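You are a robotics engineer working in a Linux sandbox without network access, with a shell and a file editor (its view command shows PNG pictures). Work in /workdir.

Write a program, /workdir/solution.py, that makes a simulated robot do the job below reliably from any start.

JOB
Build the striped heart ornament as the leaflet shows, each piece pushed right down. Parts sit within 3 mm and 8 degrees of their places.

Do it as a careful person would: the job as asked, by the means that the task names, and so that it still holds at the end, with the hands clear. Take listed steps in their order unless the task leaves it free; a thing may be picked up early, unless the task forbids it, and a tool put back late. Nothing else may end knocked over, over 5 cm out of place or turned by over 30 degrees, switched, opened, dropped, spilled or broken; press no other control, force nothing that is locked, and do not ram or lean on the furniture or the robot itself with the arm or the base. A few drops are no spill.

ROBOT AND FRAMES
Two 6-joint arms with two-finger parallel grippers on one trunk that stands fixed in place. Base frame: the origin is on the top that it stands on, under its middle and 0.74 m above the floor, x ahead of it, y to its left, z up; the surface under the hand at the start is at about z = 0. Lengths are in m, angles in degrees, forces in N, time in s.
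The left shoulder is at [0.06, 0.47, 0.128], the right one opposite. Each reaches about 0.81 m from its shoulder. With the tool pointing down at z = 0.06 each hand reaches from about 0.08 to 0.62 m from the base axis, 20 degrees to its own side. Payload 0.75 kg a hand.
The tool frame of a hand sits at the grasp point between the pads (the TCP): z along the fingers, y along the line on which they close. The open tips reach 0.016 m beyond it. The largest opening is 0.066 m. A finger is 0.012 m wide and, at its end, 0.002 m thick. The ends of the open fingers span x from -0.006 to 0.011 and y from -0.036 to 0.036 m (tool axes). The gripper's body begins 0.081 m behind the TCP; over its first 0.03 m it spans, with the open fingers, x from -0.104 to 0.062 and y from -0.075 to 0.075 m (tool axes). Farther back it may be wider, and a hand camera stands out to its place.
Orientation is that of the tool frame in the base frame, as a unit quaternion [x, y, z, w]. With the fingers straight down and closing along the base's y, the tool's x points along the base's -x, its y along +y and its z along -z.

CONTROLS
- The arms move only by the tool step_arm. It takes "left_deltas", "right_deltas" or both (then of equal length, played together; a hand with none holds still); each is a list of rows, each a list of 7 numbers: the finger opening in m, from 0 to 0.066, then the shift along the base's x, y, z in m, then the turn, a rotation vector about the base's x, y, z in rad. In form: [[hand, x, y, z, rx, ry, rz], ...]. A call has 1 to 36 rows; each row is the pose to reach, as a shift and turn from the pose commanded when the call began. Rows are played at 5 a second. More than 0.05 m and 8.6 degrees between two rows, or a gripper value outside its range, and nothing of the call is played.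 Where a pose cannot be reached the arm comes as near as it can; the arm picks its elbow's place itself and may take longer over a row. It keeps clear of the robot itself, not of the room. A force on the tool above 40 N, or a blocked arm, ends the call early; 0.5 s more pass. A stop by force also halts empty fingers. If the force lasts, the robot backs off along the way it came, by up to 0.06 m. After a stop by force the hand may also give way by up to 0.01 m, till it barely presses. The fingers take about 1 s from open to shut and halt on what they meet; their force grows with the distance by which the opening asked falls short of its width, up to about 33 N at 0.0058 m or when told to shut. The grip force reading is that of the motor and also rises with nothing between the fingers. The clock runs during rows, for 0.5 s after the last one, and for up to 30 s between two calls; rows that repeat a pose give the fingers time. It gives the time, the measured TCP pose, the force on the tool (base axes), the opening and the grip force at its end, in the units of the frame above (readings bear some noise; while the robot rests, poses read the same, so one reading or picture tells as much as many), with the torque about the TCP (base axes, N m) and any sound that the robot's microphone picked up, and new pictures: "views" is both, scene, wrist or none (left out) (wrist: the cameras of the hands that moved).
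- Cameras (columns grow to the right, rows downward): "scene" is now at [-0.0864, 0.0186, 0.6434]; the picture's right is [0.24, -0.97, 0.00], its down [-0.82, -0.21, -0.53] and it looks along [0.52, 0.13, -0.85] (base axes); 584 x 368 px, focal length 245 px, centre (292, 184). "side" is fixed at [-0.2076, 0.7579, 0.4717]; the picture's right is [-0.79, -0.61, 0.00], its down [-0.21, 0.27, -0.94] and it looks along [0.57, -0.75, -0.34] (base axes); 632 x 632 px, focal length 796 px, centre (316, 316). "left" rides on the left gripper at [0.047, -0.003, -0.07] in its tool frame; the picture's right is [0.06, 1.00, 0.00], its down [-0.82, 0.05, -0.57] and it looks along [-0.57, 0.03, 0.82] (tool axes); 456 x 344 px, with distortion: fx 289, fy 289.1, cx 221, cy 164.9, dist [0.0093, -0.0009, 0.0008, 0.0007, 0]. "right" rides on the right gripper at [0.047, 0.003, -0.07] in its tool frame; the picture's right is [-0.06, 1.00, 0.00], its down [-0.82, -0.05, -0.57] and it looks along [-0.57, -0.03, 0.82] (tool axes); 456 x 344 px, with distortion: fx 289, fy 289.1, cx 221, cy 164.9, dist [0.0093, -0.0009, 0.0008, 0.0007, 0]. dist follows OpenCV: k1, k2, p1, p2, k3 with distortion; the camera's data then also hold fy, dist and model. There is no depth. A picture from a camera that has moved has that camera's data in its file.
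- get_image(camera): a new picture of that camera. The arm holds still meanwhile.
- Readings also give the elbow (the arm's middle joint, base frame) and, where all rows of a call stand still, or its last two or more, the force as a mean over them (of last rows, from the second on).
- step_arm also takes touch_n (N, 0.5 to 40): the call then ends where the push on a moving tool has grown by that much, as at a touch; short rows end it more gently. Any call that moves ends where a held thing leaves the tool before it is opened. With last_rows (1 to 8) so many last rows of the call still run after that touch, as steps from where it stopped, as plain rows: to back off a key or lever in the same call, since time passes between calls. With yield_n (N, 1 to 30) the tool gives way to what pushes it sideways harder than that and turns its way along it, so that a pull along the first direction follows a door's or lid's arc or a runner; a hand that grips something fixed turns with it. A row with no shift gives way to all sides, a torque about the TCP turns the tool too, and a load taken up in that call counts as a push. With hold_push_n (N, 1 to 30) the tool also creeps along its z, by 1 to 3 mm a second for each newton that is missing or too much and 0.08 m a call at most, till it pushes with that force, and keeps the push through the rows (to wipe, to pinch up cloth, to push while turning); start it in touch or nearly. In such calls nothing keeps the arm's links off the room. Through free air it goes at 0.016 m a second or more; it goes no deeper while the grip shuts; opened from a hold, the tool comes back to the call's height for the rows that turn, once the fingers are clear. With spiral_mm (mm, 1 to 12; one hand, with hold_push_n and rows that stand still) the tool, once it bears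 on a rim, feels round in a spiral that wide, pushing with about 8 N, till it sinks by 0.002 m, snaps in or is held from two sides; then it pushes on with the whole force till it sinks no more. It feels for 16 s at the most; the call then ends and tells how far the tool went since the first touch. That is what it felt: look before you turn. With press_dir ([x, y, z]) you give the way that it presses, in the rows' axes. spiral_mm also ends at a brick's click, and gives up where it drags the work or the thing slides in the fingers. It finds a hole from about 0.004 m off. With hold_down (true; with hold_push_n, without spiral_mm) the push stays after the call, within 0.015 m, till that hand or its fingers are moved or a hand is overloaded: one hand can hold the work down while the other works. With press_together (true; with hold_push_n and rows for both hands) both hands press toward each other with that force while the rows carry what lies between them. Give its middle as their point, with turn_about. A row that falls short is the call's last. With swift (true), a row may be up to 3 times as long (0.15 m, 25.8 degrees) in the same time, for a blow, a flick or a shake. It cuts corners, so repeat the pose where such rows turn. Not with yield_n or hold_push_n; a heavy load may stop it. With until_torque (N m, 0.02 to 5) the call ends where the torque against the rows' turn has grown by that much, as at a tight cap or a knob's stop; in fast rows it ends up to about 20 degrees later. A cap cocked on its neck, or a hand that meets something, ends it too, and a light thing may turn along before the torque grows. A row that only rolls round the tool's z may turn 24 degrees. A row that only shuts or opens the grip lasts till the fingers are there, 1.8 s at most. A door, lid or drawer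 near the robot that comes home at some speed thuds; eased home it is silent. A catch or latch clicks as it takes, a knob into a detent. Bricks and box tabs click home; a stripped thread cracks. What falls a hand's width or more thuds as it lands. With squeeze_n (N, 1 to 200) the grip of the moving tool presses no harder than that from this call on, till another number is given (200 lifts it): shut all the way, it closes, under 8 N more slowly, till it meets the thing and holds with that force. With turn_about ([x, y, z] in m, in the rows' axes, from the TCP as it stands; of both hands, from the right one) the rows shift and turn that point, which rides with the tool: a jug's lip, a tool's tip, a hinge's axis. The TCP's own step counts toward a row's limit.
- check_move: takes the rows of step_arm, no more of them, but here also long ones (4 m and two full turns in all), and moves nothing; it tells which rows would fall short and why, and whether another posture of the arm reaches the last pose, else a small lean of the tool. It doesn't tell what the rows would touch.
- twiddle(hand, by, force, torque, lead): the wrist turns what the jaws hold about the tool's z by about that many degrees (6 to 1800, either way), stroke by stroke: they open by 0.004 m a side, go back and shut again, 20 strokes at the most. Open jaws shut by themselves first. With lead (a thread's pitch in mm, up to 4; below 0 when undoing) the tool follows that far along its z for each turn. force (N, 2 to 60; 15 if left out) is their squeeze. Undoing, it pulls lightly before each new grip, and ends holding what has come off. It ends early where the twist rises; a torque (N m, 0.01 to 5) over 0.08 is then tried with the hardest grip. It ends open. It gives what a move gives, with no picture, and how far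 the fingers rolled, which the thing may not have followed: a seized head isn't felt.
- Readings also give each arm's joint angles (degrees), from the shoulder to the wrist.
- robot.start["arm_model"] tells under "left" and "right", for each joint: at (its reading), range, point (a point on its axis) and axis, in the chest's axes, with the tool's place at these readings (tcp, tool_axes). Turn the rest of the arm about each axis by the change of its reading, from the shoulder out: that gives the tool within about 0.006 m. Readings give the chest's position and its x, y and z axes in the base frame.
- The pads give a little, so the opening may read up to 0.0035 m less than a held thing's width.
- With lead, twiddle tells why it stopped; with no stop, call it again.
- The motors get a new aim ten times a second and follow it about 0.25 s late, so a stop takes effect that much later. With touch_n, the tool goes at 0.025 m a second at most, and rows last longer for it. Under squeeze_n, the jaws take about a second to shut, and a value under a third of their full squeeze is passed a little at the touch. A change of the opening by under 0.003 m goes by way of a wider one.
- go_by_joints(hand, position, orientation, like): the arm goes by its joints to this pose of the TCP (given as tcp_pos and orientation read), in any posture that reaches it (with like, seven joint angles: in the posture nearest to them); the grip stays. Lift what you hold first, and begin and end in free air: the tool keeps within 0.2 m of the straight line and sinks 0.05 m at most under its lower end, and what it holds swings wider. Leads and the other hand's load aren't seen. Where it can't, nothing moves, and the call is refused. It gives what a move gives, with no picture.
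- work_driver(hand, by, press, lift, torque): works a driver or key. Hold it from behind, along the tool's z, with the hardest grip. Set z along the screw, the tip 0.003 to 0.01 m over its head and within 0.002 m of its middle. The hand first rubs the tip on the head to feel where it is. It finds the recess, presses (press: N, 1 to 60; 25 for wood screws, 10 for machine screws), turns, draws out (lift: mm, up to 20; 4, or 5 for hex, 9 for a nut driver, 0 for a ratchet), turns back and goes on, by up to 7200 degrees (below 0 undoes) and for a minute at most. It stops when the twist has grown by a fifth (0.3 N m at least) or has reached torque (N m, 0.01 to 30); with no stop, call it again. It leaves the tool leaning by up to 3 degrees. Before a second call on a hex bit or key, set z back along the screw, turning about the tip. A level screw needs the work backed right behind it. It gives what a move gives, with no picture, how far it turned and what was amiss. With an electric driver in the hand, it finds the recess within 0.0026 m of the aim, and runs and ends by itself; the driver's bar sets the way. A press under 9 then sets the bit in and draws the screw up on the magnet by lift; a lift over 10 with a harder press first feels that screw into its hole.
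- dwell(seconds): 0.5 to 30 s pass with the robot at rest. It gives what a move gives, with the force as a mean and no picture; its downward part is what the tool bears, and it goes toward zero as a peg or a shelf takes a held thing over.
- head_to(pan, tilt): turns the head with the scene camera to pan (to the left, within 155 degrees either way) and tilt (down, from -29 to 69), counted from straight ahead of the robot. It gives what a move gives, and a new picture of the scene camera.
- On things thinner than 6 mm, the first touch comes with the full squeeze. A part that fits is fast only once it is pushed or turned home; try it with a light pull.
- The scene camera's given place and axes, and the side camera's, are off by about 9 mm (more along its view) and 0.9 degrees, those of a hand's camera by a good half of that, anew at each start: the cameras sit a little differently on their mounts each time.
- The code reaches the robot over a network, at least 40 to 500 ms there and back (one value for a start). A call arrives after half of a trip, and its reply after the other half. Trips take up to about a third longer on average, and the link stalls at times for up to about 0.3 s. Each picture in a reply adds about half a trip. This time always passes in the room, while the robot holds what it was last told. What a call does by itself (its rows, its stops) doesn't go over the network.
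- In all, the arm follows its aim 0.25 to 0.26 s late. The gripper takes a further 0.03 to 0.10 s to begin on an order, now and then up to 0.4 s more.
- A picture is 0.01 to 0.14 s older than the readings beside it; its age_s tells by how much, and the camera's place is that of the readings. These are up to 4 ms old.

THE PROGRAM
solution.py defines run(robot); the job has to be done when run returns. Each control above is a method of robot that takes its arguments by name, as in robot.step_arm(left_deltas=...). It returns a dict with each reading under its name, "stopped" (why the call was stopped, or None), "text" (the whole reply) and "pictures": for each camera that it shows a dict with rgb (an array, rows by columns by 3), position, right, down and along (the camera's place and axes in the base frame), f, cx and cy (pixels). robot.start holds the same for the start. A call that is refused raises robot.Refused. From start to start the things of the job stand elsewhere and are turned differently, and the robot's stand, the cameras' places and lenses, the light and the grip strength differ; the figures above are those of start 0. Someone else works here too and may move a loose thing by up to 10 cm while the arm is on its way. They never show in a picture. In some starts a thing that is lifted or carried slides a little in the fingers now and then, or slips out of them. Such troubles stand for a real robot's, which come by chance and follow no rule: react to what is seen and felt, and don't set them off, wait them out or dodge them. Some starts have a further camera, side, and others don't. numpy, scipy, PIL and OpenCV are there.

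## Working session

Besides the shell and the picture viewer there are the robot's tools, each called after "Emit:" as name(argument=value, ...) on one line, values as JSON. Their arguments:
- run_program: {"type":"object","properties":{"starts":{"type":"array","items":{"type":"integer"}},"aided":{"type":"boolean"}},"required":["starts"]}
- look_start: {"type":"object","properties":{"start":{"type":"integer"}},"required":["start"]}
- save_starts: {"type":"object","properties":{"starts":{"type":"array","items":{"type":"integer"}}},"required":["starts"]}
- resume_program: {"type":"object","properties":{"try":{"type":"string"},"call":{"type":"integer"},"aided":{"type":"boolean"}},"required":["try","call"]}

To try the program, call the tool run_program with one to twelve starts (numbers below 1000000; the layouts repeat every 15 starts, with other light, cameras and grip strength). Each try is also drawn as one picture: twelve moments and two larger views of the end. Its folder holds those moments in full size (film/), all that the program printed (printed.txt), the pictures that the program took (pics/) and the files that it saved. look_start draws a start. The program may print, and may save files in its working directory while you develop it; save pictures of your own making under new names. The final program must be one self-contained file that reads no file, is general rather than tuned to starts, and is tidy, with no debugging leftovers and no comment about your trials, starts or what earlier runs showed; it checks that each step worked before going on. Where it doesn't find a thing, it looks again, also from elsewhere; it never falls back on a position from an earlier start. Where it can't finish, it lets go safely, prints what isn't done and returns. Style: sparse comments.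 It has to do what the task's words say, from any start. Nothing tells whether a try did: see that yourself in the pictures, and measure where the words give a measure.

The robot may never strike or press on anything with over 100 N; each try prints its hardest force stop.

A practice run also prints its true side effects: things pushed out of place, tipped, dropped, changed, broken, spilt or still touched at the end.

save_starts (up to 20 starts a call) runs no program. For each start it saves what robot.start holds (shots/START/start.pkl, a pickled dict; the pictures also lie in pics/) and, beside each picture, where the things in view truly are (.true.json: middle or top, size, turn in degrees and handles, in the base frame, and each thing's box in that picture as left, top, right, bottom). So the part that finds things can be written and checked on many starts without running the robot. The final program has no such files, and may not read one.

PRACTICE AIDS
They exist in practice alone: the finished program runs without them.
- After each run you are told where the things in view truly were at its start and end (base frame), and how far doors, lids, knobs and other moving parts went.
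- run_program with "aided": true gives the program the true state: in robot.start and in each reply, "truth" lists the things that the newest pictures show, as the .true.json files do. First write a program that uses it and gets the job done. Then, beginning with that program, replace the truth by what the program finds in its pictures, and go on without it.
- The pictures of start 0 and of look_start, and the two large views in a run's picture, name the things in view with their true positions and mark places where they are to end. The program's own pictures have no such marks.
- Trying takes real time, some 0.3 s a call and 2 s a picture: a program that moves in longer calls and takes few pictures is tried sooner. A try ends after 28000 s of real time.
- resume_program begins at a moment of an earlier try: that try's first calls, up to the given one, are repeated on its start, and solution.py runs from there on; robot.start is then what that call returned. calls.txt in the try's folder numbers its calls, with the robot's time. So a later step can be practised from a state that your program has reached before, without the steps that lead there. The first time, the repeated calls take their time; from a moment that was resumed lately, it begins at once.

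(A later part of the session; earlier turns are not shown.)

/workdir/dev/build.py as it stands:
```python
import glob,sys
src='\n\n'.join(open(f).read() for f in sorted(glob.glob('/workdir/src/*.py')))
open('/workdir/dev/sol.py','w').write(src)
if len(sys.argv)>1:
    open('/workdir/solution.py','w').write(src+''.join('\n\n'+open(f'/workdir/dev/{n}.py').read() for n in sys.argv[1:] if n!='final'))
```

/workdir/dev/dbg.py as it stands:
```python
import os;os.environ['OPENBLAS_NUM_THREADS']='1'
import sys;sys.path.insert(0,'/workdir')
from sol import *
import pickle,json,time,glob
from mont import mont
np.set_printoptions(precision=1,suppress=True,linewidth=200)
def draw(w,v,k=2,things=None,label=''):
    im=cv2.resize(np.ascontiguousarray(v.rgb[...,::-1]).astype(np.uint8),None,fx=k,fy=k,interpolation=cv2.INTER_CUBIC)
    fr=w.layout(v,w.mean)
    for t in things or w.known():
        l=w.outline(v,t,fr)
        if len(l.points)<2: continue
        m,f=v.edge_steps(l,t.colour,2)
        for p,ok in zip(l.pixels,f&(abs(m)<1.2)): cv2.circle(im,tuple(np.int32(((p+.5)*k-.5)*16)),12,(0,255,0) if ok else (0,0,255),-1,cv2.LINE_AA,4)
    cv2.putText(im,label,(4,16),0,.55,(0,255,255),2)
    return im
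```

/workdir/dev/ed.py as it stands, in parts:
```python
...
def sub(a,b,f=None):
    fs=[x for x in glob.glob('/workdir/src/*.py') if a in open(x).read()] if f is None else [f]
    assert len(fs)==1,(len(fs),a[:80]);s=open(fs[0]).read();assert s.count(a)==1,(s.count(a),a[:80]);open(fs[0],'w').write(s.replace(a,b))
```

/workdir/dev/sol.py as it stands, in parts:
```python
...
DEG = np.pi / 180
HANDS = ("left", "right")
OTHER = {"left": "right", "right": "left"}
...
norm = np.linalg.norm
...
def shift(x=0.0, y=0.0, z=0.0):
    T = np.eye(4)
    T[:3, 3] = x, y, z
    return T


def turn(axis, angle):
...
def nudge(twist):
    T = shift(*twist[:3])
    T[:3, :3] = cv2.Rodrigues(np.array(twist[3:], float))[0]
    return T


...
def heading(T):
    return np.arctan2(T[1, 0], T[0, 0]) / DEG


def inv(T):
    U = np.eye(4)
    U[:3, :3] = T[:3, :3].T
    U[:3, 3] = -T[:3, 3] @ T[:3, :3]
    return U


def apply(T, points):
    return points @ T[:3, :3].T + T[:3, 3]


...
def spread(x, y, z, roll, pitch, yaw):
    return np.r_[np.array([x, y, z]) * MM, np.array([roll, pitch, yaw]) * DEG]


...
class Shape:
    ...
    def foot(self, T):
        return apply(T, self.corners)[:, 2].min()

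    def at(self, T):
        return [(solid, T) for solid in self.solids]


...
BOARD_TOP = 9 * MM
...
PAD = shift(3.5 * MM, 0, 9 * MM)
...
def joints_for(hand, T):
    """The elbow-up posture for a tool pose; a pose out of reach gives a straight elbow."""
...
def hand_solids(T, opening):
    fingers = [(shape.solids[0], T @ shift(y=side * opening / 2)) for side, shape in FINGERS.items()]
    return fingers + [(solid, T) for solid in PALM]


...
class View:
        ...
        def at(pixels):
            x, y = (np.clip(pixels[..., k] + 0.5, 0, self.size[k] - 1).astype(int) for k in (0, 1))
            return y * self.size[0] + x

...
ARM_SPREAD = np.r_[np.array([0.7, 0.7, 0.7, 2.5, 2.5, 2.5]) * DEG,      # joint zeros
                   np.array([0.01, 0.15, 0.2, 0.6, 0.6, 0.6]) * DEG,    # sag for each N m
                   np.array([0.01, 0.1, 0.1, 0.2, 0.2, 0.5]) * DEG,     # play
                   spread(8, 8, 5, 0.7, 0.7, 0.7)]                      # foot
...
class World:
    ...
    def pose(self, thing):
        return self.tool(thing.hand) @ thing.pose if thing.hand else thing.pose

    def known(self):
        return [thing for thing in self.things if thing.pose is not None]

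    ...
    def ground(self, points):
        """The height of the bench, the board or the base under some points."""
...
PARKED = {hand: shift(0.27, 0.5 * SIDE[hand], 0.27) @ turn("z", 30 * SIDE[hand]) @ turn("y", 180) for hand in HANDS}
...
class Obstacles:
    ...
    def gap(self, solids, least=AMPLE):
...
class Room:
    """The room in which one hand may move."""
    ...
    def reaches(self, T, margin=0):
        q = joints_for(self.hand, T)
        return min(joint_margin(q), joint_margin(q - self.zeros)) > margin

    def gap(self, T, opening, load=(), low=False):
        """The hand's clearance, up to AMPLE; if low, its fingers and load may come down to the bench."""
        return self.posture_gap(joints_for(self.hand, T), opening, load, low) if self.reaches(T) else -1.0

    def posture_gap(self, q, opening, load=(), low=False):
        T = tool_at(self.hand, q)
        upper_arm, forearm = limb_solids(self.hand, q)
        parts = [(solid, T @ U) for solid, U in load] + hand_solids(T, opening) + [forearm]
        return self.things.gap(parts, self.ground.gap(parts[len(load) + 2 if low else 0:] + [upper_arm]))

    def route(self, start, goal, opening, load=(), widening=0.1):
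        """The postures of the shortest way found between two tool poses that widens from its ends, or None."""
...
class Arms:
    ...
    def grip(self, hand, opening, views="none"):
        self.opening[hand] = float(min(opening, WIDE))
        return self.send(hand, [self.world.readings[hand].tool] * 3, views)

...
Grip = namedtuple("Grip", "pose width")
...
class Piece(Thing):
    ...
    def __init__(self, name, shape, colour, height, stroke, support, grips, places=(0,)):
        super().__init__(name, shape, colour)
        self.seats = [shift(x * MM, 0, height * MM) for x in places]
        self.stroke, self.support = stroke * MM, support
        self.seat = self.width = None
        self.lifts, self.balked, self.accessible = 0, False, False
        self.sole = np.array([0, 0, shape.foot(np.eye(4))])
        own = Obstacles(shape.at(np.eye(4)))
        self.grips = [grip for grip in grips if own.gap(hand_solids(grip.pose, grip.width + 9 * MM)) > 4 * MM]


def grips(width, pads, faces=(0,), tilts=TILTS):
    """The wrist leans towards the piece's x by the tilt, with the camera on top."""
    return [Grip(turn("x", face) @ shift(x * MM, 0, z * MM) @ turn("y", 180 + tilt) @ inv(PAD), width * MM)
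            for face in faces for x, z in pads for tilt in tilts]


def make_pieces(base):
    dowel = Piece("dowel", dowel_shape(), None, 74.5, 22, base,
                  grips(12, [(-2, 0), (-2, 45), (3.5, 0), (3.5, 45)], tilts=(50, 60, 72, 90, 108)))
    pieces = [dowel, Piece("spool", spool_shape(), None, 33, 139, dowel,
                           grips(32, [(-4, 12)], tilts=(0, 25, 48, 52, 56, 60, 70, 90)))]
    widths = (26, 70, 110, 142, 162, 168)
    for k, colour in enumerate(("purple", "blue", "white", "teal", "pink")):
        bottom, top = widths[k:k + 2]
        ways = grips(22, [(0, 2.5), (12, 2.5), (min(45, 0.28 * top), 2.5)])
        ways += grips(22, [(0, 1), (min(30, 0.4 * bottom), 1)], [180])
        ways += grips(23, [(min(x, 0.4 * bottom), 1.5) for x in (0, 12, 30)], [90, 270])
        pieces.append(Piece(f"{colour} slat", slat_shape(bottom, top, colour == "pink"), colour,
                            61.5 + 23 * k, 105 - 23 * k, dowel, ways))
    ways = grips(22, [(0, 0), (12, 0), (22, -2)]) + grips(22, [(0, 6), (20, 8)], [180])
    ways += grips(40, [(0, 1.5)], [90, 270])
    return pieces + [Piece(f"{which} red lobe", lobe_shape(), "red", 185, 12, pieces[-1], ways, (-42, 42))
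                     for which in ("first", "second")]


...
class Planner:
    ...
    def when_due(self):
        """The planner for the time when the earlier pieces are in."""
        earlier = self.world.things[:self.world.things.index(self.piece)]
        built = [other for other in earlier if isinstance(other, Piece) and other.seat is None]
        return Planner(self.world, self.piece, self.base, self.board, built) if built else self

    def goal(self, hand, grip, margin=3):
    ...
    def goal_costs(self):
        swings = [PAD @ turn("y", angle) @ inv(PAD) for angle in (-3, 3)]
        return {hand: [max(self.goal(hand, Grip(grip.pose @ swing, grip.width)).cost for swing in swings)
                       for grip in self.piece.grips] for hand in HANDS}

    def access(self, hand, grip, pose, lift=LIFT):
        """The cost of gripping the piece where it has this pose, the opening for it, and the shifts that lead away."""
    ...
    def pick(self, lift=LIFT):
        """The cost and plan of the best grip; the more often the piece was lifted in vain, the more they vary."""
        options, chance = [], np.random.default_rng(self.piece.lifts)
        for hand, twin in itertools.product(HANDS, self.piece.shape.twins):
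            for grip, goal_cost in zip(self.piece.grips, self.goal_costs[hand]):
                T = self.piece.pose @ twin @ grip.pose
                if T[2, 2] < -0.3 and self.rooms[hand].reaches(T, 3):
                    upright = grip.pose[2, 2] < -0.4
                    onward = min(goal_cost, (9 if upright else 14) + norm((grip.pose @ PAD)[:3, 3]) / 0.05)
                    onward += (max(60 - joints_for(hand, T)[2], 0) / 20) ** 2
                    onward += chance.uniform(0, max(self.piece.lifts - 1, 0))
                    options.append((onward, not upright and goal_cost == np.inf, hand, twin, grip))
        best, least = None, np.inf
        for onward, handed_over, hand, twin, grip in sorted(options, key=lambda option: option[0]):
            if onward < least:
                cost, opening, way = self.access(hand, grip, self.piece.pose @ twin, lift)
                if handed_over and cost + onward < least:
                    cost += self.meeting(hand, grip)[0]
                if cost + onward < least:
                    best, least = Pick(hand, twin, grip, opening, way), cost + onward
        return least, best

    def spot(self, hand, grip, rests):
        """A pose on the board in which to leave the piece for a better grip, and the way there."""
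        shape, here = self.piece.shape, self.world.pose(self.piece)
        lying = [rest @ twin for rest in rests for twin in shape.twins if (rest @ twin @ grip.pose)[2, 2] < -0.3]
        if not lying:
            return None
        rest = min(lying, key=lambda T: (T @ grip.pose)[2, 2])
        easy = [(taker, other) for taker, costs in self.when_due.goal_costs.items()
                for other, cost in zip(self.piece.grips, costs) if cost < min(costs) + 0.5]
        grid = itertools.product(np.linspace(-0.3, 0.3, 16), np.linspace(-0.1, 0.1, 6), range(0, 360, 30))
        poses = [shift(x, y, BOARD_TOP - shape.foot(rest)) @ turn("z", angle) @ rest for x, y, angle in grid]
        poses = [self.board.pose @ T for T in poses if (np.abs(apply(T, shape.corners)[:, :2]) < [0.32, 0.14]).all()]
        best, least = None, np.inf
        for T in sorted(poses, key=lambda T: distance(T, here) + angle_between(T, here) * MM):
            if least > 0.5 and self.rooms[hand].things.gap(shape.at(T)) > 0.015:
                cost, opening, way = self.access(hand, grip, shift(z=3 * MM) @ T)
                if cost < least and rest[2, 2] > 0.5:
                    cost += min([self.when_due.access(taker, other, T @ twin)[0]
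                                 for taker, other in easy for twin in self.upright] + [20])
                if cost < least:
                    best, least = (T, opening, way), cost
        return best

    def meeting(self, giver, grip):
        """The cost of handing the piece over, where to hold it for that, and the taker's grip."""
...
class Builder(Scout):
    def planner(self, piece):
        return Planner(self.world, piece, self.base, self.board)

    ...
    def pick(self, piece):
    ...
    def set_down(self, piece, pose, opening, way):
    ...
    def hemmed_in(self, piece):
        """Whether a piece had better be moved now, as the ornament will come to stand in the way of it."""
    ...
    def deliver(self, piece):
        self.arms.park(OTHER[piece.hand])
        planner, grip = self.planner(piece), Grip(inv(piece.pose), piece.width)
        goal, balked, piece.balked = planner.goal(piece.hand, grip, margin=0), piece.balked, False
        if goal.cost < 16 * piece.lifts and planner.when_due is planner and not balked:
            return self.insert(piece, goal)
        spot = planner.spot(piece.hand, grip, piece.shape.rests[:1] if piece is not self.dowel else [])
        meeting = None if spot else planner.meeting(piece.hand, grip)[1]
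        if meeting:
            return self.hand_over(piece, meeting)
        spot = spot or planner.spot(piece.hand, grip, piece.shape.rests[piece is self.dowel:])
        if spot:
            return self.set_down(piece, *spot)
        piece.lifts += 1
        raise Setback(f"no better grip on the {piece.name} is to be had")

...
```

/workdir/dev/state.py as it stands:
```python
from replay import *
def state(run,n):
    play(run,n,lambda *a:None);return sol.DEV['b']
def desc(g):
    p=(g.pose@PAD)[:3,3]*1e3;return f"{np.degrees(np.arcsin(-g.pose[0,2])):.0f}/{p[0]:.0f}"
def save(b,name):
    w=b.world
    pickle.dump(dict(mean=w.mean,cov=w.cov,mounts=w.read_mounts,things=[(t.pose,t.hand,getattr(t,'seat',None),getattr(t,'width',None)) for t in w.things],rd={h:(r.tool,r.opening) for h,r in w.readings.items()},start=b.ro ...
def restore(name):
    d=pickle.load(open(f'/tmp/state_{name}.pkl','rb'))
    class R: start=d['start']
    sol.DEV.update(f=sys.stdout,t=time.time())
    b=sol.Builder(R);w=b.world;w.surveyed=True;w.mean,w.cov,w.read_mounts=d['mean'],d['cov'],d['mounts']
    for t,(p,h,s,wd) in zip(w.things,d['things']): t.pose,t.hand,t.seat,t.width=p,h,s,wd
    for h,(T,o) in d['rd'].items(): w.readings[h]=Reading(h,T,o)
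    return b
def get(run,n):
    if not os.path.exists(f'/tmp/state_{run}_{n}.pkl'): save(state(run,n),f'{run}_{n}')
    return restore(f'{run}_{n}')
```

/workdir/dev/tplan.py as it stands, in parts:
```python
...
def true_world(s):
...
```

View /workdir/shots/9/pics/000_scene.png

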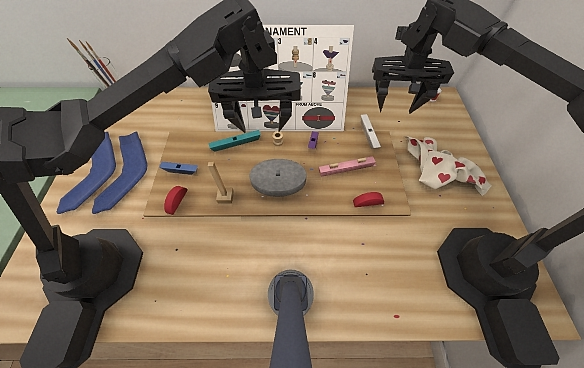

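```bash
cd /workdir/dev; grep -h "grasp sp" ../runs/01[4-7]*/log.txt | awk '{print $5,$6}' | sort | uniq -c; cat > e.py <<'E'
from state import *
b=get('017_start69',86);p=b.pieces[1];pl=b.planner(p)
for (x,y,h) in ((.22,.1,'left'),(.14,.02,'left'),(.14,-.02,'left'),(-.14,.1,'right'),(-.14,.06,'right')):
  T0=b.board.pose@shift(x,y,.026);print(T0[:3,3]*1e3)
  for k in (2,3,4):
    g=p.grips[k]
    for t in pl.upright:
      T=T0@t@g.pose;r=pl.rooms[h]
      if r.reaches(T,-3): print(h,desc(g),round(heading(T0@t)),joints_for(h,T),r.reaches(T,3),'bench',round(1e3*pl.bench.gap(hand_solids(T,.052)[:2]),1),'gap',round(1e3*r.posture_gap(joints_for(h,T),.052,(),True),1),'ground',round(1e3*r.ground.gap(hand_solids(T,.052)[2:]),1),pl.access(h,g,T0@t)[0])
E
time python3 e.py
```

```text
     10 left 25/[-4.
      1 left 48/[-4.
      7 left 52/[-4.
      2 right 25/[-4.
     13 right 48/[-4.
      7 right 52/[-4.
      1 right 54/[-4.
[254.9 268.1  26. ]
left 48/-4 90 [-13.9  -2.9 151.4 -74.6  48.5 -42.8] True bench 19.5 gap -28.0 ground -28.0 inf
left 48/-4 120 [ -30.2  -14.1  163.6 -120.1   25.4  -36.3] False bench 19.5 gap -28.0 ground -28.0 inf
left 48/-4 150 [-63.6 -13.6 163.1 115.4  27.   38.1] False bench 19.5 gap -12.7 ground -12.7 inf
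left 48/-4 180 [-78.4  -2.2 150.4  72.9  49.6  42.6] True bench 19.5 gap 5.2 ground 14.8 5.648352736728253
left 48/-4 -150 [-77.5   8.9 134.2  50.8  66.3  38.7] True bench 19.5 gap 11.5 ground 18.0 1.6902441772017738
left 48/-4 -120 [-70.6  18.2 118.8  34.9  80.8  31.7] True bench 19.5 gap 12.0 ground 18.0 1.454799172653649
left 48/-4 -90 [-61.3  25.1 106.6  21.   92.4  21.1] True bench 19.5 gap -4.1 ground 18.0 inf
left 48/-4 -60 [-51.   28.8  99.8   6.8  99.    7.2] True bench 19.5 gap -9.2 ground 18.0 inf
left 48/-4 -30 [-40.4  28.7 100.   -7.7  98.8  -8.1] True bench 19.5 gap 7.6 ground 18.0 4.104901789629585
left 48/-4 0 [-30.1  24.7 107.2 -21.8  91.8 -21.9] True bench 19.5 gap -0.0 ground 15.1 inf
left 48/-4 30 [-20.9  17.7 119.7 -35.8  80.  -32.2] True bench 19.5 gap -12.2 ground -12.2 inf
left 48/-4 60 [-14.3   8.3 135.2 -51.9  65.3 -39. ] True bench 19.5 gap -28.0 ground -28.0 inf
left 52/-4 90 [-11.4  -0.3 152.2 -78.7  52.  -35.9] True bench 19.6 gap -38.5 ground -38.5 inf
left 52/-4 120 [ -28.2  -11.5  165.7 -128.7   32.3  -25.5] False bench 19.6 gap -38.5 ground -38.5 inf
left 52/-4 150 [-65.8 -11.  165.2 123.9  33.6  27.3] False bench 19.6 gap -12.3 ground -12.3 inf
left 52/-4 180 [-80.9   0.4 151.2  76.8  53.   36. ] True bench 19.6 gap 5.5 ground 7.5 6.606399780734801
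left 52/-4 -150 [-79.2  11.3 134.   52.9  68.9  35.2] True bench 19.6 gap 7.5 ground 7.5 4.606399780734778
left 52/-4 -120 [-71.7  20.6 117.7  36.4  83.6  30. ] True bench 19.6 gap 7.5 ground 7.5 4.60639978073466
left 52/-4 -90 [-61.9  27.6 104.8  22.   95.6  20.5] True bench 19.6 gap -3.7 ground 7.5 inf
left 52/-4 -60 [-51.2  31.4  97.6   7.2 102.5   7.1] True bench 19.6 gap -14.5 ground 7.5 inf
left 52/-4 -30 [-40.2  31.3  97.9  -8.1 102.3  -8. ] True bench 19.6 gap 7.5 ground 7.5 4.606399780734635
left 52/-4 0 [-29.5  27.3 105.5 -22.8  95.  -21.2] True bench 19.6 gap -4.5 ground 7.5 inf
left 52/-4 30 [-19.8  20.1 118.6 -37.3  82.7 -30.5] True bench 19.6 gap -11.9 ground -11.9 inf
left 52/-4 60 [-12.5  10.7 135.  -54.1  68.  -35.4] True bench 19.6 gap -38.5 ground -38.5 inf
left 56/-4 90 [ -9.    2.7 152.9 -82.   55.8 -29.6] True bench 19.7 gap -48.8 ground -48.8 inf
left 56/-4 150 [-68.   -7.3 166.9 129.5  41.3  18.9] False bench 19.7 gap -11.6 ground -11.6 inf
left 56/-4 180 [-83.2   3.3 151.8  80.   56.7  30. ] True bench 19.7 gap -2.8 ground -2.8 inf
left 56/-4 -150 [-80.8  13.9 133.6  54.8  71.7  32. ] True bench 19.7 gap -2.8 ground -2.8 inf
left 56/-4 -120 [-72.7  23.1 116.6  37.7  86.4  28.5] True bench 19.7 gap -2.8 ground -2.8 inf
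left 56/-4 -90 [-62.4  30.2 103.1  22.9  98.7  20. ] True bench 19.7 gap -2.8 ground -2.8 inf
left 56/-4 -60 [-51.3  34.1  95.6   7.5 105.9   7. ] True bench 19.7 gap -12.5 ground -2.8 inf
left 56/-4 -30 [-40.   33.9  95.8  -8.5 105.7  -7.9] True bench 19.7 gap -2.8 ground -2.8 inf
left 56/-4 0 [-28.9  29.8 103.8 -23.8  98.1 -20.7] True bench 19.7 gap -2.8 ground -2.8 inf
left 56/-4 30 [-18.8  22.6 117.6 -38.6  85.5 -28.9] True bench 19.7 gap -11.1 ground -11.1 inf
left 56/-4 60 [-10.9  13.3 134.7 -56.   70.7 -32. ] True bench 19.7 gap -47.5 ground -47.5 inf
[334.8 187.9  26. ]
left 48/-4 90 [-25.1  11.4 130.3 -75.9  44.  -54.1] True bench 19.5 gap -5.1 ground 3.1 inf
left 48/-4 120 [ -36.9    3.9  142.  -123.    20.4  -39.3] True bench 19.5 gap -10.7 ground 14.2 inf
left 48/-4 150 [-55.3   4.1 141.7 119.5  21.3  41.2] True bench 19.5 gap 11.7 ground 18.0 1.586691017965626
left 48/-4 180 [-66.7  11.8 129.6  74.7  45.   54.1] True bench 19.5 gap 15.8 ground 18.0 0.19581415932430646
left 48/-4 -150 [-68.4  22.3 111.5  52.8  67.3  50.7] True bench 19.5 gap 4.6 ground 18.0 15.961672717140132
left 48/-4 -120 [-64.5  33.1  91.9  37.9  87.8  42.6] True bench 19.5 gap -14.0 ground 18.0 inf
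left 48/-4 -90 [-57.8  42.5  74.1  24.3 105.2  29.7] True bench 19.5 gap -14.1 ground 18.0 inf
left 48/-4 -60 [-49.8  48.4  62.7   8.6 116.2  10.8] True bench 19.5 gap 4.9 ground 18.0 inf
left 48/-4 -30 [-41.4  48.2  62.9  -9.3 116.  -11.7] True bench 19.5 gap -4.9 ground 18.0 inf
left 48/-4 0 [-33.4  42.1  74.8 -24.9 104.6 -30.4] True bench 19.5 gap 4.8 ground 18.0 17.512236903637657
left 48/-4 30 [-26.8  32.6  92.7 -38.4  86.9 -43. ] True bench 19.5 gap 11.1 ground 18.0 1.9149049975091805
left 48/-4 60 [-23.   21.9 112.3 -53.6  66.4 -50.9] True bench 19.5 gap 14.4 ground 14.4 0.5207416026158828
left 52/-4 90 [-23.5  12.8 131.4 -81.7  47.  -47.2] True bench 19.6 gap -10.2 ground 3.8 inf
left 52/-4 120 [ -36.1    5.1  144.1 -133.4   26.2  -28.2] True bench 19.6 gap -10.9 ground 7.5 inf
left 52/-4 150 [-56.2   5.3 143.8 130.   26.9  30. ] True bench 19.6 gap 7.5 ground 7.5 4.606399780734833
left 52/-4 180 [-68.3  13.3 130.7  80.3  47.9  47.4] True bench 19.6 gap 7.5 ground 7.5 4.606399780734635
left 52/-4 -150 [-69.8  24.1 111.4  55.9  69.7  47.5] True bench 19.6 gap 2.1 ground 7.5 23.84876217045489
left 52/-4 -120 [-65.4  35.1  90.6  40.   90.6  41.5] True bench 19.6 gap -15.9 ground 7.5 inf
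left 52/-4 -90 [-58.3  45.   71.6  26.  108.9  29.9] True bench 19.6 gap -15.9 ground 7.5 inf
left 52/-4 -60 [-49.9  51.4  59.    9.3 120.8  11.1] False bench 19.6 gap 2.5 ground 7.5 inf
left 52/-4 -30 [-41.2  51.3  59.3 -10.1 120.5 -12.1] False bench 19.6 gap -10.6 ground 7.5 inf
left 52/-4 0 [-32.8  44.6  72.3 -26.7 108.2 -30.5] True bench 19.6 gap 1.2 ground 7.5 inf
left 52/-4 30 [-25.8  34.7  91.5 -40.6  89.7 -41.8] True bench 19.6 gap 7.5 ground 7.5 4.606399780734758
left 52/-4 60 [-21.6  23.6 112.3 -56.7  68.8 -47.6] True bench 19.6 gap 7.5 ground 7.5 4.606399780734536
left 56/-4 90 [-22.   14.6 132.4 -86.6  50.4 -41. ] True bench 19.7 gap -10.4 ground -2.8 inf
left 56/-4 120 [ -35.2    6.9  146.  -139.9   32.8  -20.8] True bench 19.7 gap -11.0 ground -2.8 inf
left 56/-4 150 [-57.1   7.1 145.6 136.7  33.3  22.3] True bench 19.7 gap -2.8 ground -2.8 inf
left 56/-4 180 [-69.8  15.  131.6  85.1  51.3  41.4] True bench 19.7 gap -2.8 ground -2.8 inf
left 56/-4 -150 [-71.   25.9 111.3  58.7  72.3  44.5] True bench 19.7 gap -2.8 ground -2.8 inf
left 56/-4 -120 [-66.3  37.2  89.4  42.1  93.4  40.5] True bench 19.7 gap -15.8 ground -2.8 inf
left 56/-4 -90 [-58.8  47.6  69.1  27.8 112.5  30.2] True bench 19.7 gap -15.8 ground -2.8 inf
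left 56/-4 0 [-32.4  47.2  69.9 -28.4 111.7 -30.8] True bench 19.7 gap -2.8 ground -2.8 inf
left 56/-4 30 [-25.   36.8  90.3 -42.7  92.5 -40.8] True bench 19.7 gap -2.8 ground -2.8 inf
left 56/-4 60 [-20.4  25.4 112.2 -59.6  71.4 -44.5] True bench 19.7 gap -2.8 ground -2.8 inf
[374.8 187.9  26. ]
left 48/-4 90 [-22.2  16.2 122.1 -71.1  46.7 -57.7] True bench 19.5 gap -5.1 ground 3.2 inf
left 48/-4 120 [ -32.     8.4  135.1 -110.2   21.9  -48.7] True bench 19.5 gap -5.9 ground 14.2 inf
left 48/-4 150 [-48.4   7.4 136.5 127.2  17.1  39.1] True bench 19.5 gap 18.0 ground 18.0 6.932395112167364e-05
left 48/-4 180 [-60.2  14.2 125.6  77.   41.4  57.8] True bench 19.5 gap 7.1 ground 18.0 5.518282985611027
left 48/-4 -150 [-63.1  24.6 107.4  54.8  65.2  54.8] True bench 19.5 gap 4.7 ground 18.0 17.73026350634801
left 48/-4 -120 [-60.2  36.1  86.3  40.1  87.5  47. ] True bench 19.5 gap -14.1 ground 18.0 inf
left 48/-4 -90 [-54.2  46.9  65.4  27.2 107.6  34.7] True bench 19.5 gap -14.1 ground 18.0 inf
left 48/-4 -60 [-46.7  55.1  49.5  11.7 122.1  15.4] False bench 19.5 gap 11.6 ground 18.0 inf
left 48/-4 0 [-31.1  49.1  61.3 -24.3 111.3 -31.2] True bench 19.5 gap -10.2 ground 18.0 inf
left 48/-4 30 [-24.7  38.5  81.6 -37.3  92.1 -44.8] True bench 19.5 gap -0.9 ground 18.0 inf
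left 48/-4 60 [-20.9  27.1 103.  -51.2  70.2 -53.5] True bench 19.5 gap 11.4 ground 14.5 1.7647522090746524
left 52/-4 90 [-20.8  17.5 123.2 -76.7  49.2 -51.4] True bench 19.6 gap -9.6 ground 3.9 inf
left 52/-4 120 [ -31.1    9.4  137.2 -121.8   26.7  -36.4] True bench 19.6 gap -9.7 ground 7.5 inf
left 52/-4 150 [-49.    8.5 138.7 138.9  22.9  26.9] True bench 19.6 gap 7.5 ground 7.5 4.606399780734864
left 52/-4 180 [-61.6  15.4 127.   83.5  44.2  50.3] True bench 19.6 gap 3.0 ground 7.5 34.14149017359843
left 52/-4 -150 [-64.4  26.2 107.5  58.2  67.5  51.3] True bench 19.6 gap 3.1 ground 7.5 33.241776962081104
left 52/-4 -120 [-61.1  38.   85.1  42.5  90.2  45.9] True bench 19.6 gap -16.0 ground 7.5 inf
left 52/-4 -90 [-54.7  49.6  62.6  29.3 111.2  35.1] True bench 19.6 gap -15.7 ground 7.5 inf
left 52/-4 0 [-30.6  51.9  58.1 -26.3 115.3 -31.9] True bench 19.6 gap -16.7 ground 7.5 inf
left 52/-4 30 [-23.8  40.6  80.2 -39.6  94.9 -44. ] True bench 19.6 gap -3.3 ground 7.5 inf
left 52/-4 60 [-19.6  28.7 102.8 -54.3  72.5 -50.5] True bench 19.6 gap 7.5 ground 7.5 4.606399780734587
left 56/-4 90 [-19.4  19.1 124.1 -81.6  52.3 -45.6] True bench 19.7 gap -8.3 ground -2.8 inf
left 56/-4 120 [ -30.3   10.9  139.  -129.6   32.4  -27.8] True bench 19.7 gap -8.1 ground -2.8 inf
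left 56/-4 150 [-49.7   9.9 140.7 145.7  29.5  19.5] True bench 19.7 gap -2.8 ground -2.8 inf
left 56/-4 180 [-63.   16.9 128.1  89.2  47.6  43.7] True bench 19.7 gap -2.8 ground -2.8 inf
left 56/-4 -150 [-65.6  27.8 107.6  61.4  70.   48. ] True bench 19.7 gap -2.8 ground -2.8 inf
left 56/-4 -120 [-62.   40.   84.   44.8  92.9  44.8] True bench 19.7 gap -15.8 ground -2.8 inf
left 56/-4 -90 [-55.2  52.2  59.9  31.5 114.8  35.7] True bench 19.7 gap -15.6 ground -2.8 inf
left 56/-4 0 [-30.2  54.7  54.9 -28.4 119.2 -32.7] False bench 19.7 gap -16.2 ground -2.8 inf
left 56/-4 30 [-23.   42.7  78.7 -41.9  97.8 -43.4] True bench 19.7 gap -6.3 ground -2.8 inf
left 56/-4 60 [-18.5  30.4 102.6 -57.3  74.9 -47.9] True bench 19.7 gap -2.8 ground -2.8 inf
[254.3 -91.9  26. ]
right 48/-4 90 [ 69.9  53.9  52.  -16.9 119.3 -22.2] False bench 19.5 gap -14.0 ground 18.0 inf
right 48/-4 120 [ 77.   44.3  70.5 -31.2 102.3 -39.2] True bench 19.5 gap 11.0 ground 18.0 1.952545801907637
right 48/-4 150 [ 82.3  33.   92.  -44.   81.3 -50. ] True bench 19.5 gap 18.0 ground 18.0 6.932395112180074e-05
right 48/-4 180 [ 83.8  21.7 112.7 -60.2  58.4 -56.6] True bench 19.5 gap 18.0 ground 18.0 6.932395112109589e-05
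right 48/-4 -150 [ 78.5  11.9 129.4 -86.4  34.  -57.1] True bench 19.5 gap 18.0 ground 18.0 6.932395112146564e-05
right 48/-4 -90 [ 49.2  10.5 131.8  94.2  29.1  55.3] True bench 19.5 gap -2.4 ground 18.0 inf
right 48/-4 -60 [ 42.1  19.6 116.4  64.1  53.8  57.3] True bench 19.5 gap 2.6 ground 18.0 38.05562410760285
right 48/-4 -30 [42.6 30.8 96.1 46.8 77.  51.6] True bench 19.5 gap -4.9 ground 18.0 inf
right 48/-4 0 [47.4 42.2 74.6 33.6 98.5 41.7] True bench 19.5 gap 5.2 ground 18.0 14.613250362325342
right 48/-4 30 [ 54.2  52.3  55.   20.  116.6  26.1] True bench 19.5 gap 3.6 ground 18.0 27.351137746733528
right 52/-4 90 [ 70.2  57.3  47.5 -18.7 124.1 -23.2] False bench 19.6 gap -15.8 ground 7.5 inf
right 52/-4 120 [ 77.7  46.7  68.2 -33.3 105.6 -39.2] True bench 19.6 gap 7.5 ground 7.5 4.606399780734568
right 52/-4 150 [ 83.4  34.8  91.2 -46.7  83.8 -48.3] True bench 19.6 gap 7.5 ground 7.5 4.606399780734543
right 52/-4 180 [ 85.2  23.1 113.2 -64.2  60.7 -52.2] True bench 19.6 gap 7.5 ground 7.5 4.606399780734703
right 52/-4 -150 [ 79.8  13.1 131.  -94.7  37.2 -47.9] True bench 19.6 gap 7.5 ground 7.5 4.606399780734839
right 52/-4 -90 [ 48.   11.6 133.6 103.8  32.8  44.8] True bench 19.6 gap -7.3 ground 7.5 inf
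right 52/-4 -60 [ 40.7  20.9 117.1  68.7  56.2  52.2] True bench 19.6 gap 2.8 ground 7.5 35.76212824144585
right 52/-4 -30 [41.5 32.5 95.6 49.5 79.4 49.4] True bench 19.6 gap -7.6 ground 7.5 inf
right 52/-4 0 [ 46.6  44.5  72.6  35.8 101.6  41.4] True bench 19.6 gap 5.3 ground 7.5 13.589196686915447
right 52/-4 30 [ 53.9  55.5  51.   21.9 121.   27. ] False bench 19.6 gap 1.9 ground 7.5 inf
right 56/-4 120 [ 78.3  49.1  66.  -35.6 108.9 -39.5] True bench 19.7 gap -2.8 ground -2.8 inf
right 56/-4 150 [ 84.3  36.7  90.5 -49.2  86.3 -46.7] True bench 19.7 gap -2.8 ground -2.8 inf
right 56/-4 180 [ 86.5  24.7 113.6 -67.9  63.2 -48.1] True bench 19.7 gap -2.8 ground -2.8 inf
right 56/-4 -150 [  81.1   14.6  132.4 -101.5   41.2  -40.1] True bench 19.7 gap -2.8 ground -2.8 inf
right 56/-4 -90 [ 46.9  13.  135.2 111.3  37.4  36.3] True bench 19.7 gap -9.8 ground -2.8 inf
right 56/-4 -60 [ 39.4  22.5 117.7  72.8  58.8  47.5] True bench 19.7 gap -2.8 ground -2.8 inf
right 56/-4 -30 [40.5 34.3 95.1 52.2 81.8 47.4] True bench 19.7 gap -10.9 ground -2.8 inf
right 56/-4 0 [ 46.   46.7  70.7  38.1 104.6  41.3] True bench 19.7 gap -2.8 ground -2.8 inf
[294.3 -92.   26. ]
right 48/-4 90 [ 66.2  58.4  42.9 -20.7 122.4 -27.8] False bench 19.5 gap -14.0 ground 18.0 inf
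right 48/-4 120 [ 72.8  46.4  66.4 -33.8 101.9 -43.6] True bench 19.5 gap 3.9 ground 18.0 17.378680091567386
right 48/-4 150 [ 77.4  34.1  89.9 -46.2  79.1 -53.6] True bench 19.5 gap 5.6 ground 18.0 5.704546250740272
right 48/-4 180 [ 77.9  22.5 111.2 -62.6  55.  -59.7] True bench 19.5 gap 15.5 ground 18.0 0.25251554173395074
right 48/-4 -150 [ 71.4  13.3 127.1 -90.3  29.5 -59. ] True bench 19.5 gap 14.0 ground 18.0 0.6492286489234729
right 48/-4 -90 [ 43.8  14.1 125.7  86.   32.5  59.9] True bench 19.5 gap 3.8 ground 18.0 11.591729814430177
right 48/-4 -60 [ 38.2  23.7 109.   60.4  57.8  59.2] True bench 19.5 gap -5.1 ground 18.0 inf
right 48/-4 -30 [39.4 35.5 87.3 44.7 81.7 52.7] True bench 19.5 gap 4.4 ground 18.0 20.53298955297568
right 48/-4 0 [ 44.2  47.8  63.7  32.4 104.4  42.2] True bench 19.5 gap -1.3 ground 18.0 inf
right 48/-4 30 [ 51.1  59.7  40.4  19.  124.4  25.5] False bench 19.5 gap 0.2 ground 18.0 inf
right 52/-4 120 [ 73.6  48.8  64.2 -36.2 105.1 -43.6] True bench 19.6 gap 2.0 ground 7.5 32.984719723724574
right 52/-4 150 [ 78.5  35.8  89.4 -49.1  81.4 -51.6] True bench 19.6 gap 6.2 ground 7.5 6.606399780734857
right 52/-4 180 [ 79.3  23.8 111.9 -67.2  57.2 -54.8] True bench 19.6 gap 7.5 ground 7.5 4.6063997807347095
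right 52/-4 -150 [  72.6   14.3  129.  -100.2   32.9  -48.4] True bench 19.6 gap 7.5 ground 7.5 4.606399780734883
right 52/-4 -90 [ 42.6  15.1 127.5  95.   35.5  50.2] True bench 19.6 gap 3.5 ground 7.5 12.995760291951733
right 52/-4 -60 [ 36.9  25.1 109.6  64.7  59.9  54.7] True bench 19.6 gap -9.9 ground 7.5 inf
right 52/-4 -30 [38.3 37.2 86.6 47.4 84.1 50.9] True bench 19.6 gap 3.7 ground 7.5 26.36048961283859
right 52/-4 0 [ 43.6  50.3  61.2  34.8 107.7  42.4] True bench 19.6 gap -4.2 ground 7.5 inf
right 56/-4 120 [ 74.2  51.2  62.  -38.7 108.2 -43.9] True bench 19.7 gap -2.8 ground -2.8 inf
right 56/-4 150 [ 79.5  37.5  88.8 -51.8  83.8 -49.8] True bench 19.7 gap -2.8 ground -2.8 inf
right 56/-4 180 [ 80.5  25.3 112.5 -71.4  59.7 -50.2] True bench 19.7 gap -2.8 ground -2.8 inf
right 56/-4 -150 [  73.6   15.6  130.6 -108.    37.   -39.7] True bench 19.7 gap -2.8 ground -2.8 inf
right 56/-4 -90 [ 41.5  16.5 129.  102.4  39.4  42. ] True bench 19.7 gap -2.8 ground -2.8 inf
right 56/-4 -60 [ 35.7  26.6 110.   68.6  62.4  50.5] True bench 19.7 gap -10.4 ground -2.8 inf
right 56/-4 -30 [37.4 39.  85.9 50.1 86.6 49.4] True bench 19.7 gap -2.8 ground -2.8 inf
right 56/-4 0 [ 43.   52.8  58.7  37.3 111.   42.9] True bench 19.7 gap -2.8 ground -2.8 inf
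real	0m2.041s
user	0m1.964s
sys	0m0.064s
```

```bash
cd /workdir/dev; cat ed.py; cat > e.py <<'E'
from ed import *
sub("tilts=(0, 25, 48, 52, 56, 60, 70, 90)","tilts=(0, 25, 48, 50, 52, 56, 70, 90)")
sub("self.lifts, self.balked, self.accessible = 0, False, False","self.lifts, self.detours, self.balked, self.accessible = 0, 0, False, False")
sub("""                    onward = min(goal_cost, (9 if upright else 14) + norm((grip.pose @ PAD)[:3, 3]) / 0.05)
""","""                    detour = (8 if upright else 13) + (goal_cost == np.inf) + 5 * self.piece.detours
                    onward = min(goal_cost, detour + norm((grip.pose @ PAD)[:3, 3]) / 0.05)
""")
sub("""        easy = [(taker, other) for taker, costs in self.when_due.goal_costs.items()
                for other, cost in zip(self.piece.grips, costs) if cost < min(costs) + 0.5]
""","""        onward = sorted(((cost, taker, other) for taker, costs in self.when_due.goal_costs.items()
                         for other, cost in zip(self.piece.grips, costs)), key=lambda option: option[0])
""")
sub("""                    cost += min([self.when_due.access(taker, other, T @ twin)[0]
                                 for taker, other in easy for twin in self.upright] + [20])
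""","""                    further = min(least - cost, 20)
                    for (goal_cost, taker, other), twin in itertools.product(onward, self.upright):
                        extra = goal_cost - onward[0][0]
                        if extra < further:
                            further = min(further, extra + self.when_due.access(taker, other, T @ twin)[0])
                    cost += further + 0.1
""")
sub("""        if spot:
            return self.set_down(piece, *spot)
""","""        if spot:
            piece.detours += 1
            return self.set_down(piece, *spot)
""")
E
python3 e.py; python3 build.py
cat > trand.py <<'E'
"""randomised planner test: trand.py MODE seed...; MODE n(oise) m(oved) d(ropped)"""
from tplan import *
def displace(b,p,rng,mode):
    w=b.world;others=Obstacles([x for t in w.known() if t is not p and t is not b.board for x in t.shape.at(t.pose)])
    for _ in range(300):
        if mode=='m':
            a=rng.uniform(0,360)*DEG;T=shift(*rng.uniform(.05,.1)*np.array([np.cos(a),np.sin(a)]))@p.pose
            T[:3,:3]=turn('z',rng.uniform(-25,25))[:3,:3]@T[:3,:3];need=.012
        else:
            rest=p.shape.rests[rng.integers(p is b.dowel,len(p.shape.rests))];k=rng.uniform()
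            xy=k*p.pose[:2,3]+(1-k)*b.base.pose[:2,3]+rng.normal(0,.03,2);T=shift(*xy,BOARD_TOP-p.shape.foot(rest))@turn('z',rng.uniform(0,360))@rest;need=.001
        if others.gap(p.shape.at(T))>need and (np.abs(apply(inv(b.board.pose)@T,p.shape.corners)[:,:2])<[.36,.15+.1*(mode=='d')]).all(): p.pose=T;return
def plan2(b,p,rng):
    w=b.world;o=p.name[:2]+':';k=None
    def noisy(g): return Grip(g.pose@PAD@nudge(rng.normal(0,1,6)*spread(1,0,1.5,0,1.5,0))@inv(PAD),g.width)
    while p.lifts<7 and len(o)<200:
        pl=b.planner(p)
        if k is None:
            c,k=pl.pick();p.lifts+=1
            if k is None: return o+'NOPICK',pl.seats[0]
            h,g=k.hand,k.grip;T=p.pose@k.twin@g.pose;gap=1e3*pl.rooms[h].gap(T,k.opening,low=True);o+=f"{h[0]}{desc(g).split('/')[0]}"+(f'g{gap:.0f}' if gap<7 else '');T=shift(*k.way[1])@T;g=noisy(g)
            if not any(Room(w,h).route(PARKED[h],T,k.opening,(),x) for x in (.1,.03)): o+='NOROUTE0'
        G=pl.goal(h,g,0)
        if G.cost<16*p.lifts:
            if not any(pl.rooms[h].route(T,shift(z=p.stroke+.035)@b.base.pose@G.seat@G.twin@g.pose,g.width,p.shape.at(inv(g.pose)),x) for x in (.1,.03)): o+='NOROUTE'
            return o+(f'c{G.cost:.0f}' if G.cost>6 else ''),G.seat
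        sp=pl.spot(h,g,p.shape.rests[:1] if p is not b.dowel else [])
        if sp: p.pose=sp[0]@nudge(rng.normal(0,1,6)*spread(1.5,1.5,0,0,0,1));k=None;o+='>';p.detours+=1;continue
        c,m=pl.meeting(h,g)
        if not m:
            sp=pl.spot(h,g,p.shape.rests[p is b.dowel:])
            if sp: p.pose=sp[0];k=None;o+='>SPOT2>';p.detours+=1;continue
            return o+'NOMEET',pl.seats[0]
        h,g=OTHER[h],m.grip;T=m.place@m.twin@g.pose;o+=f'>meet{c:.0f}>{desc(g)}';g=noisy(g)
    return o+'NOEND',pl.seats[0]
def world(s,mode):
    rng=np.random.default_rng(s);b=true_world(s%15);w=b.world;P=b.pieces
    if rng.uniform()<.5: P[-1].pose,P[-2].pose=P[-2].pose,P[-1].pose
    D=nudge(rng.normal(0,1,6)*spread(5,6,0,0,0,.5))
    for t in w.things: t.pose=D@t.pose
    b.leaflet.pose=b.leaflet.pose@shift(rng.normal(-.003,.003))
    for h in HANDS: w.mean[w.slots['arm',h]][:6]=rng.normal(0,1,6)*ARM_SPREAD[:6]
    return rng,b
if __name__=='__main__':
  mode=sys.argv[1]
  for s in map(int,sys.argv[2:]):
    rng,b=world(s,mode);out=[];t0=time.time();P=b.pieces
    for i,p in enumerate(P):
        for q in P[i+1:]:
            if b.hemmed_in(q):
                pl=b.planner(q);c,k=pl.pick();q.pose=pl.spot(k.hand,k.grip,q.shape.rests[:1])[0];q.lifts+=1;q.detours+=1;out.append(f'[EARLY {q.name[:2]} {c:.0f}]')
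        if mode=='d' or mode=='m' and i: displace(b,p,rng,mode)
        if mode=='d': pickle.dump([t.pose for t in b.world.things],open(f'/tmp/tr_{s}_{i}.pkl','wb'))
        tag={1:'',0:'_',-1:'^'}[round(p.pose[2,2])]
        o,seat=plan2(b,p,rng);p.seat=seat;p.pose=b.base.pose@seat;out.append(tag+o)
        if not i: p.pose=p.pose@shift(*p.sole)@nudge(rng.uniform(-1,1,6)*spread(0,0,0,1.3,1.3,0))@shift(*-p.sole)
    print(s,*out,round(time.time()-t0),flush=True)
E
time (seq 0 29 | xargs -P2 -n1 python3 trand.py n | sort -n)
```

```text
import glob
def sub(a,b,f=None):
    fs=[x for x in glob.glob('/workdir/src/*.py') if a in open(x).read()] if f is None else [f]
    assert len(fs)==1,(len(fs),a[:80]);s=open(fs[0]).read();assert s.count(a)==1,(s.count(a),a[:80]);open(fs[0],'w').write(s.replace(a,b))
0 do:l50 sp:l25>l50 pu:r40 bl:l20 wh:r40g6 te:l20 pi:r30 fi:l30 se:r30 39
1 [EARLY se 9] do:l50 sp:l50 pu:r-30>r40 bl:l20 wh:r20 te:l30 pi:r30 fi:l20 se:l30 10
2 do:l50 sp:r50 pu:r30c9 bl:l30 wh:r30 te:l30 pi:r30 fi:r30 se:l30 5
3 do:l50 sp:r50 pu:r40 bl:l30 wh:r30 te:l20 pi:r30>r30 fi:r-15>r30 se:l30 14
4 do:l50 sp:l50 pu:r40 bl:l30 wh:r20 te:l30 pi:r30 fi:l30 se:l30 6
5 do:l50 sp:r50 pu:r40c8 bl:l30 wh:r30 te:l30 pi:r30 fi:l20 se:l30 4
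6 do:l50 sp:l50 pu:r40 bl:l30 wh:r30 te:l30 pi:r30 fi:l30 se:r-15>r40 5
7 do:l50 sp:l50 pu:r40 bl:l30 wh:r30 te:l30 pi:r30 fi:l30 se:r30 5
8 do:l50 sp:l52 pu:l-15>r40 bl:l30 wh:l30 te:l20 pi:r30 fi:l30 se:l40 12
9 do:l50 sp:r50 pu:r30c8 bl:l30 wh:r30 te:l30 pi:r30 fi:l30 se:r30 6
10 do:r50 sp:r50 pu:r10>r40 bl:l30 _wh:l30>meet2>30/12 te:l30 pi:r30 fi:l30 se:r30 67
11 do:l50 sp:l50 pu:r40 bl:l30 wh:r30 te:l20 pi:r30 fi:l30 se:l30 5
12 do:l50 sp:l50 _pu:r30>meet4>50/20 bl:l20 wh:r30 te:l30 pi:r30 fi:r30 se:l30 31
13 [EARLY se 3] do:l50 sp:r50 pu:r40 bl:l20 wh:r30 te:l40 pi:r30 fi:l20 se:l30 10
14 do:l50 sp:r50 pu:r30c10 bl:l30 wh:r20 te:l30 pi:r30 fi:l30 se:r30 6
15 do:l50 sp:r25>r50 pu:r40 bl:l20 wh:r40g6 te:l20 pi:r30 fi:l30 se:r30 83
16 [EARLY se 9] do:l50 sp:l50 pu:r-15>r40 bl:l20 wh:r30 te:l30 pi:r30 fi:l20 se:l30 8
17 do:l50 sp:r50 pu:r30>l40 bl:l30 wh:r30 te:l30 pi:r30 fi:l30 se:r30 7
18 do:l50 sp:r50 pu:r40 bl:l30 wh:r30 te:l20 pi:r30>r30 fi:r-15>r30 se:l30 23
19 do:l50 sp:l50 pu:r40 bl:l30 wh:r20g7 te:l30 pi:r30 fi:r30 se:l30 9
20 do:l50 sp:r50 pu:r40 bl:l30 wh:r30 te:l30 pi:r30 fi:l30 se:l20 7
21 do:l50 sp:l50 pu:r40 bl:l30 wh:r30 te:l20 pi:r30 fi:l30 se:r30 7
22 do:l50 sp:r50 pu:r40 bl:l30 wh:r30 te:l30 pi:r30 fi:r30 se:l30 8
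23 do:l50 sp:l52 pu:l-15>r40 bl:l30 wh:l30 te:l20 pi:r30 fi:l40 se:l30 12
24 do:l50 sp:r52 pu:r30c12 bl:l30 wh:r30 te:l30 pi:r30 fi:r30 se:l30 5
25 do:r50 sp:r50 pu:r10>r40 bl:l30 _wh:l30>meet1>30/0 te:l30 pi:r30 fi:r30 se:l40 74
26 do:l50 sp:l50 pu:r40 bl:l30 wh:r20 te:l20 pi:r30 fi:l30 se:l30 5
27 do:l50 sp:r50 _pu:r30>meet4>50/20 bl:l20 wh:r30 te:l30 pi:r30 fi:l30 se:r40 29
28 [EARLY se 3] do:l50 sp:l-0>l50 pu:r40 bl:l20 wh:r30 te:l40 pi:r30 fi:l20 se:l30 45
29 do:l50 sp:r50 pu:r30>r40 bl:l30 wh:r30 te:l30 pi:r30 fi:r30 se:l30 6
real	4m50.473s
user	9m25.415s
sys	0m6.859s
```

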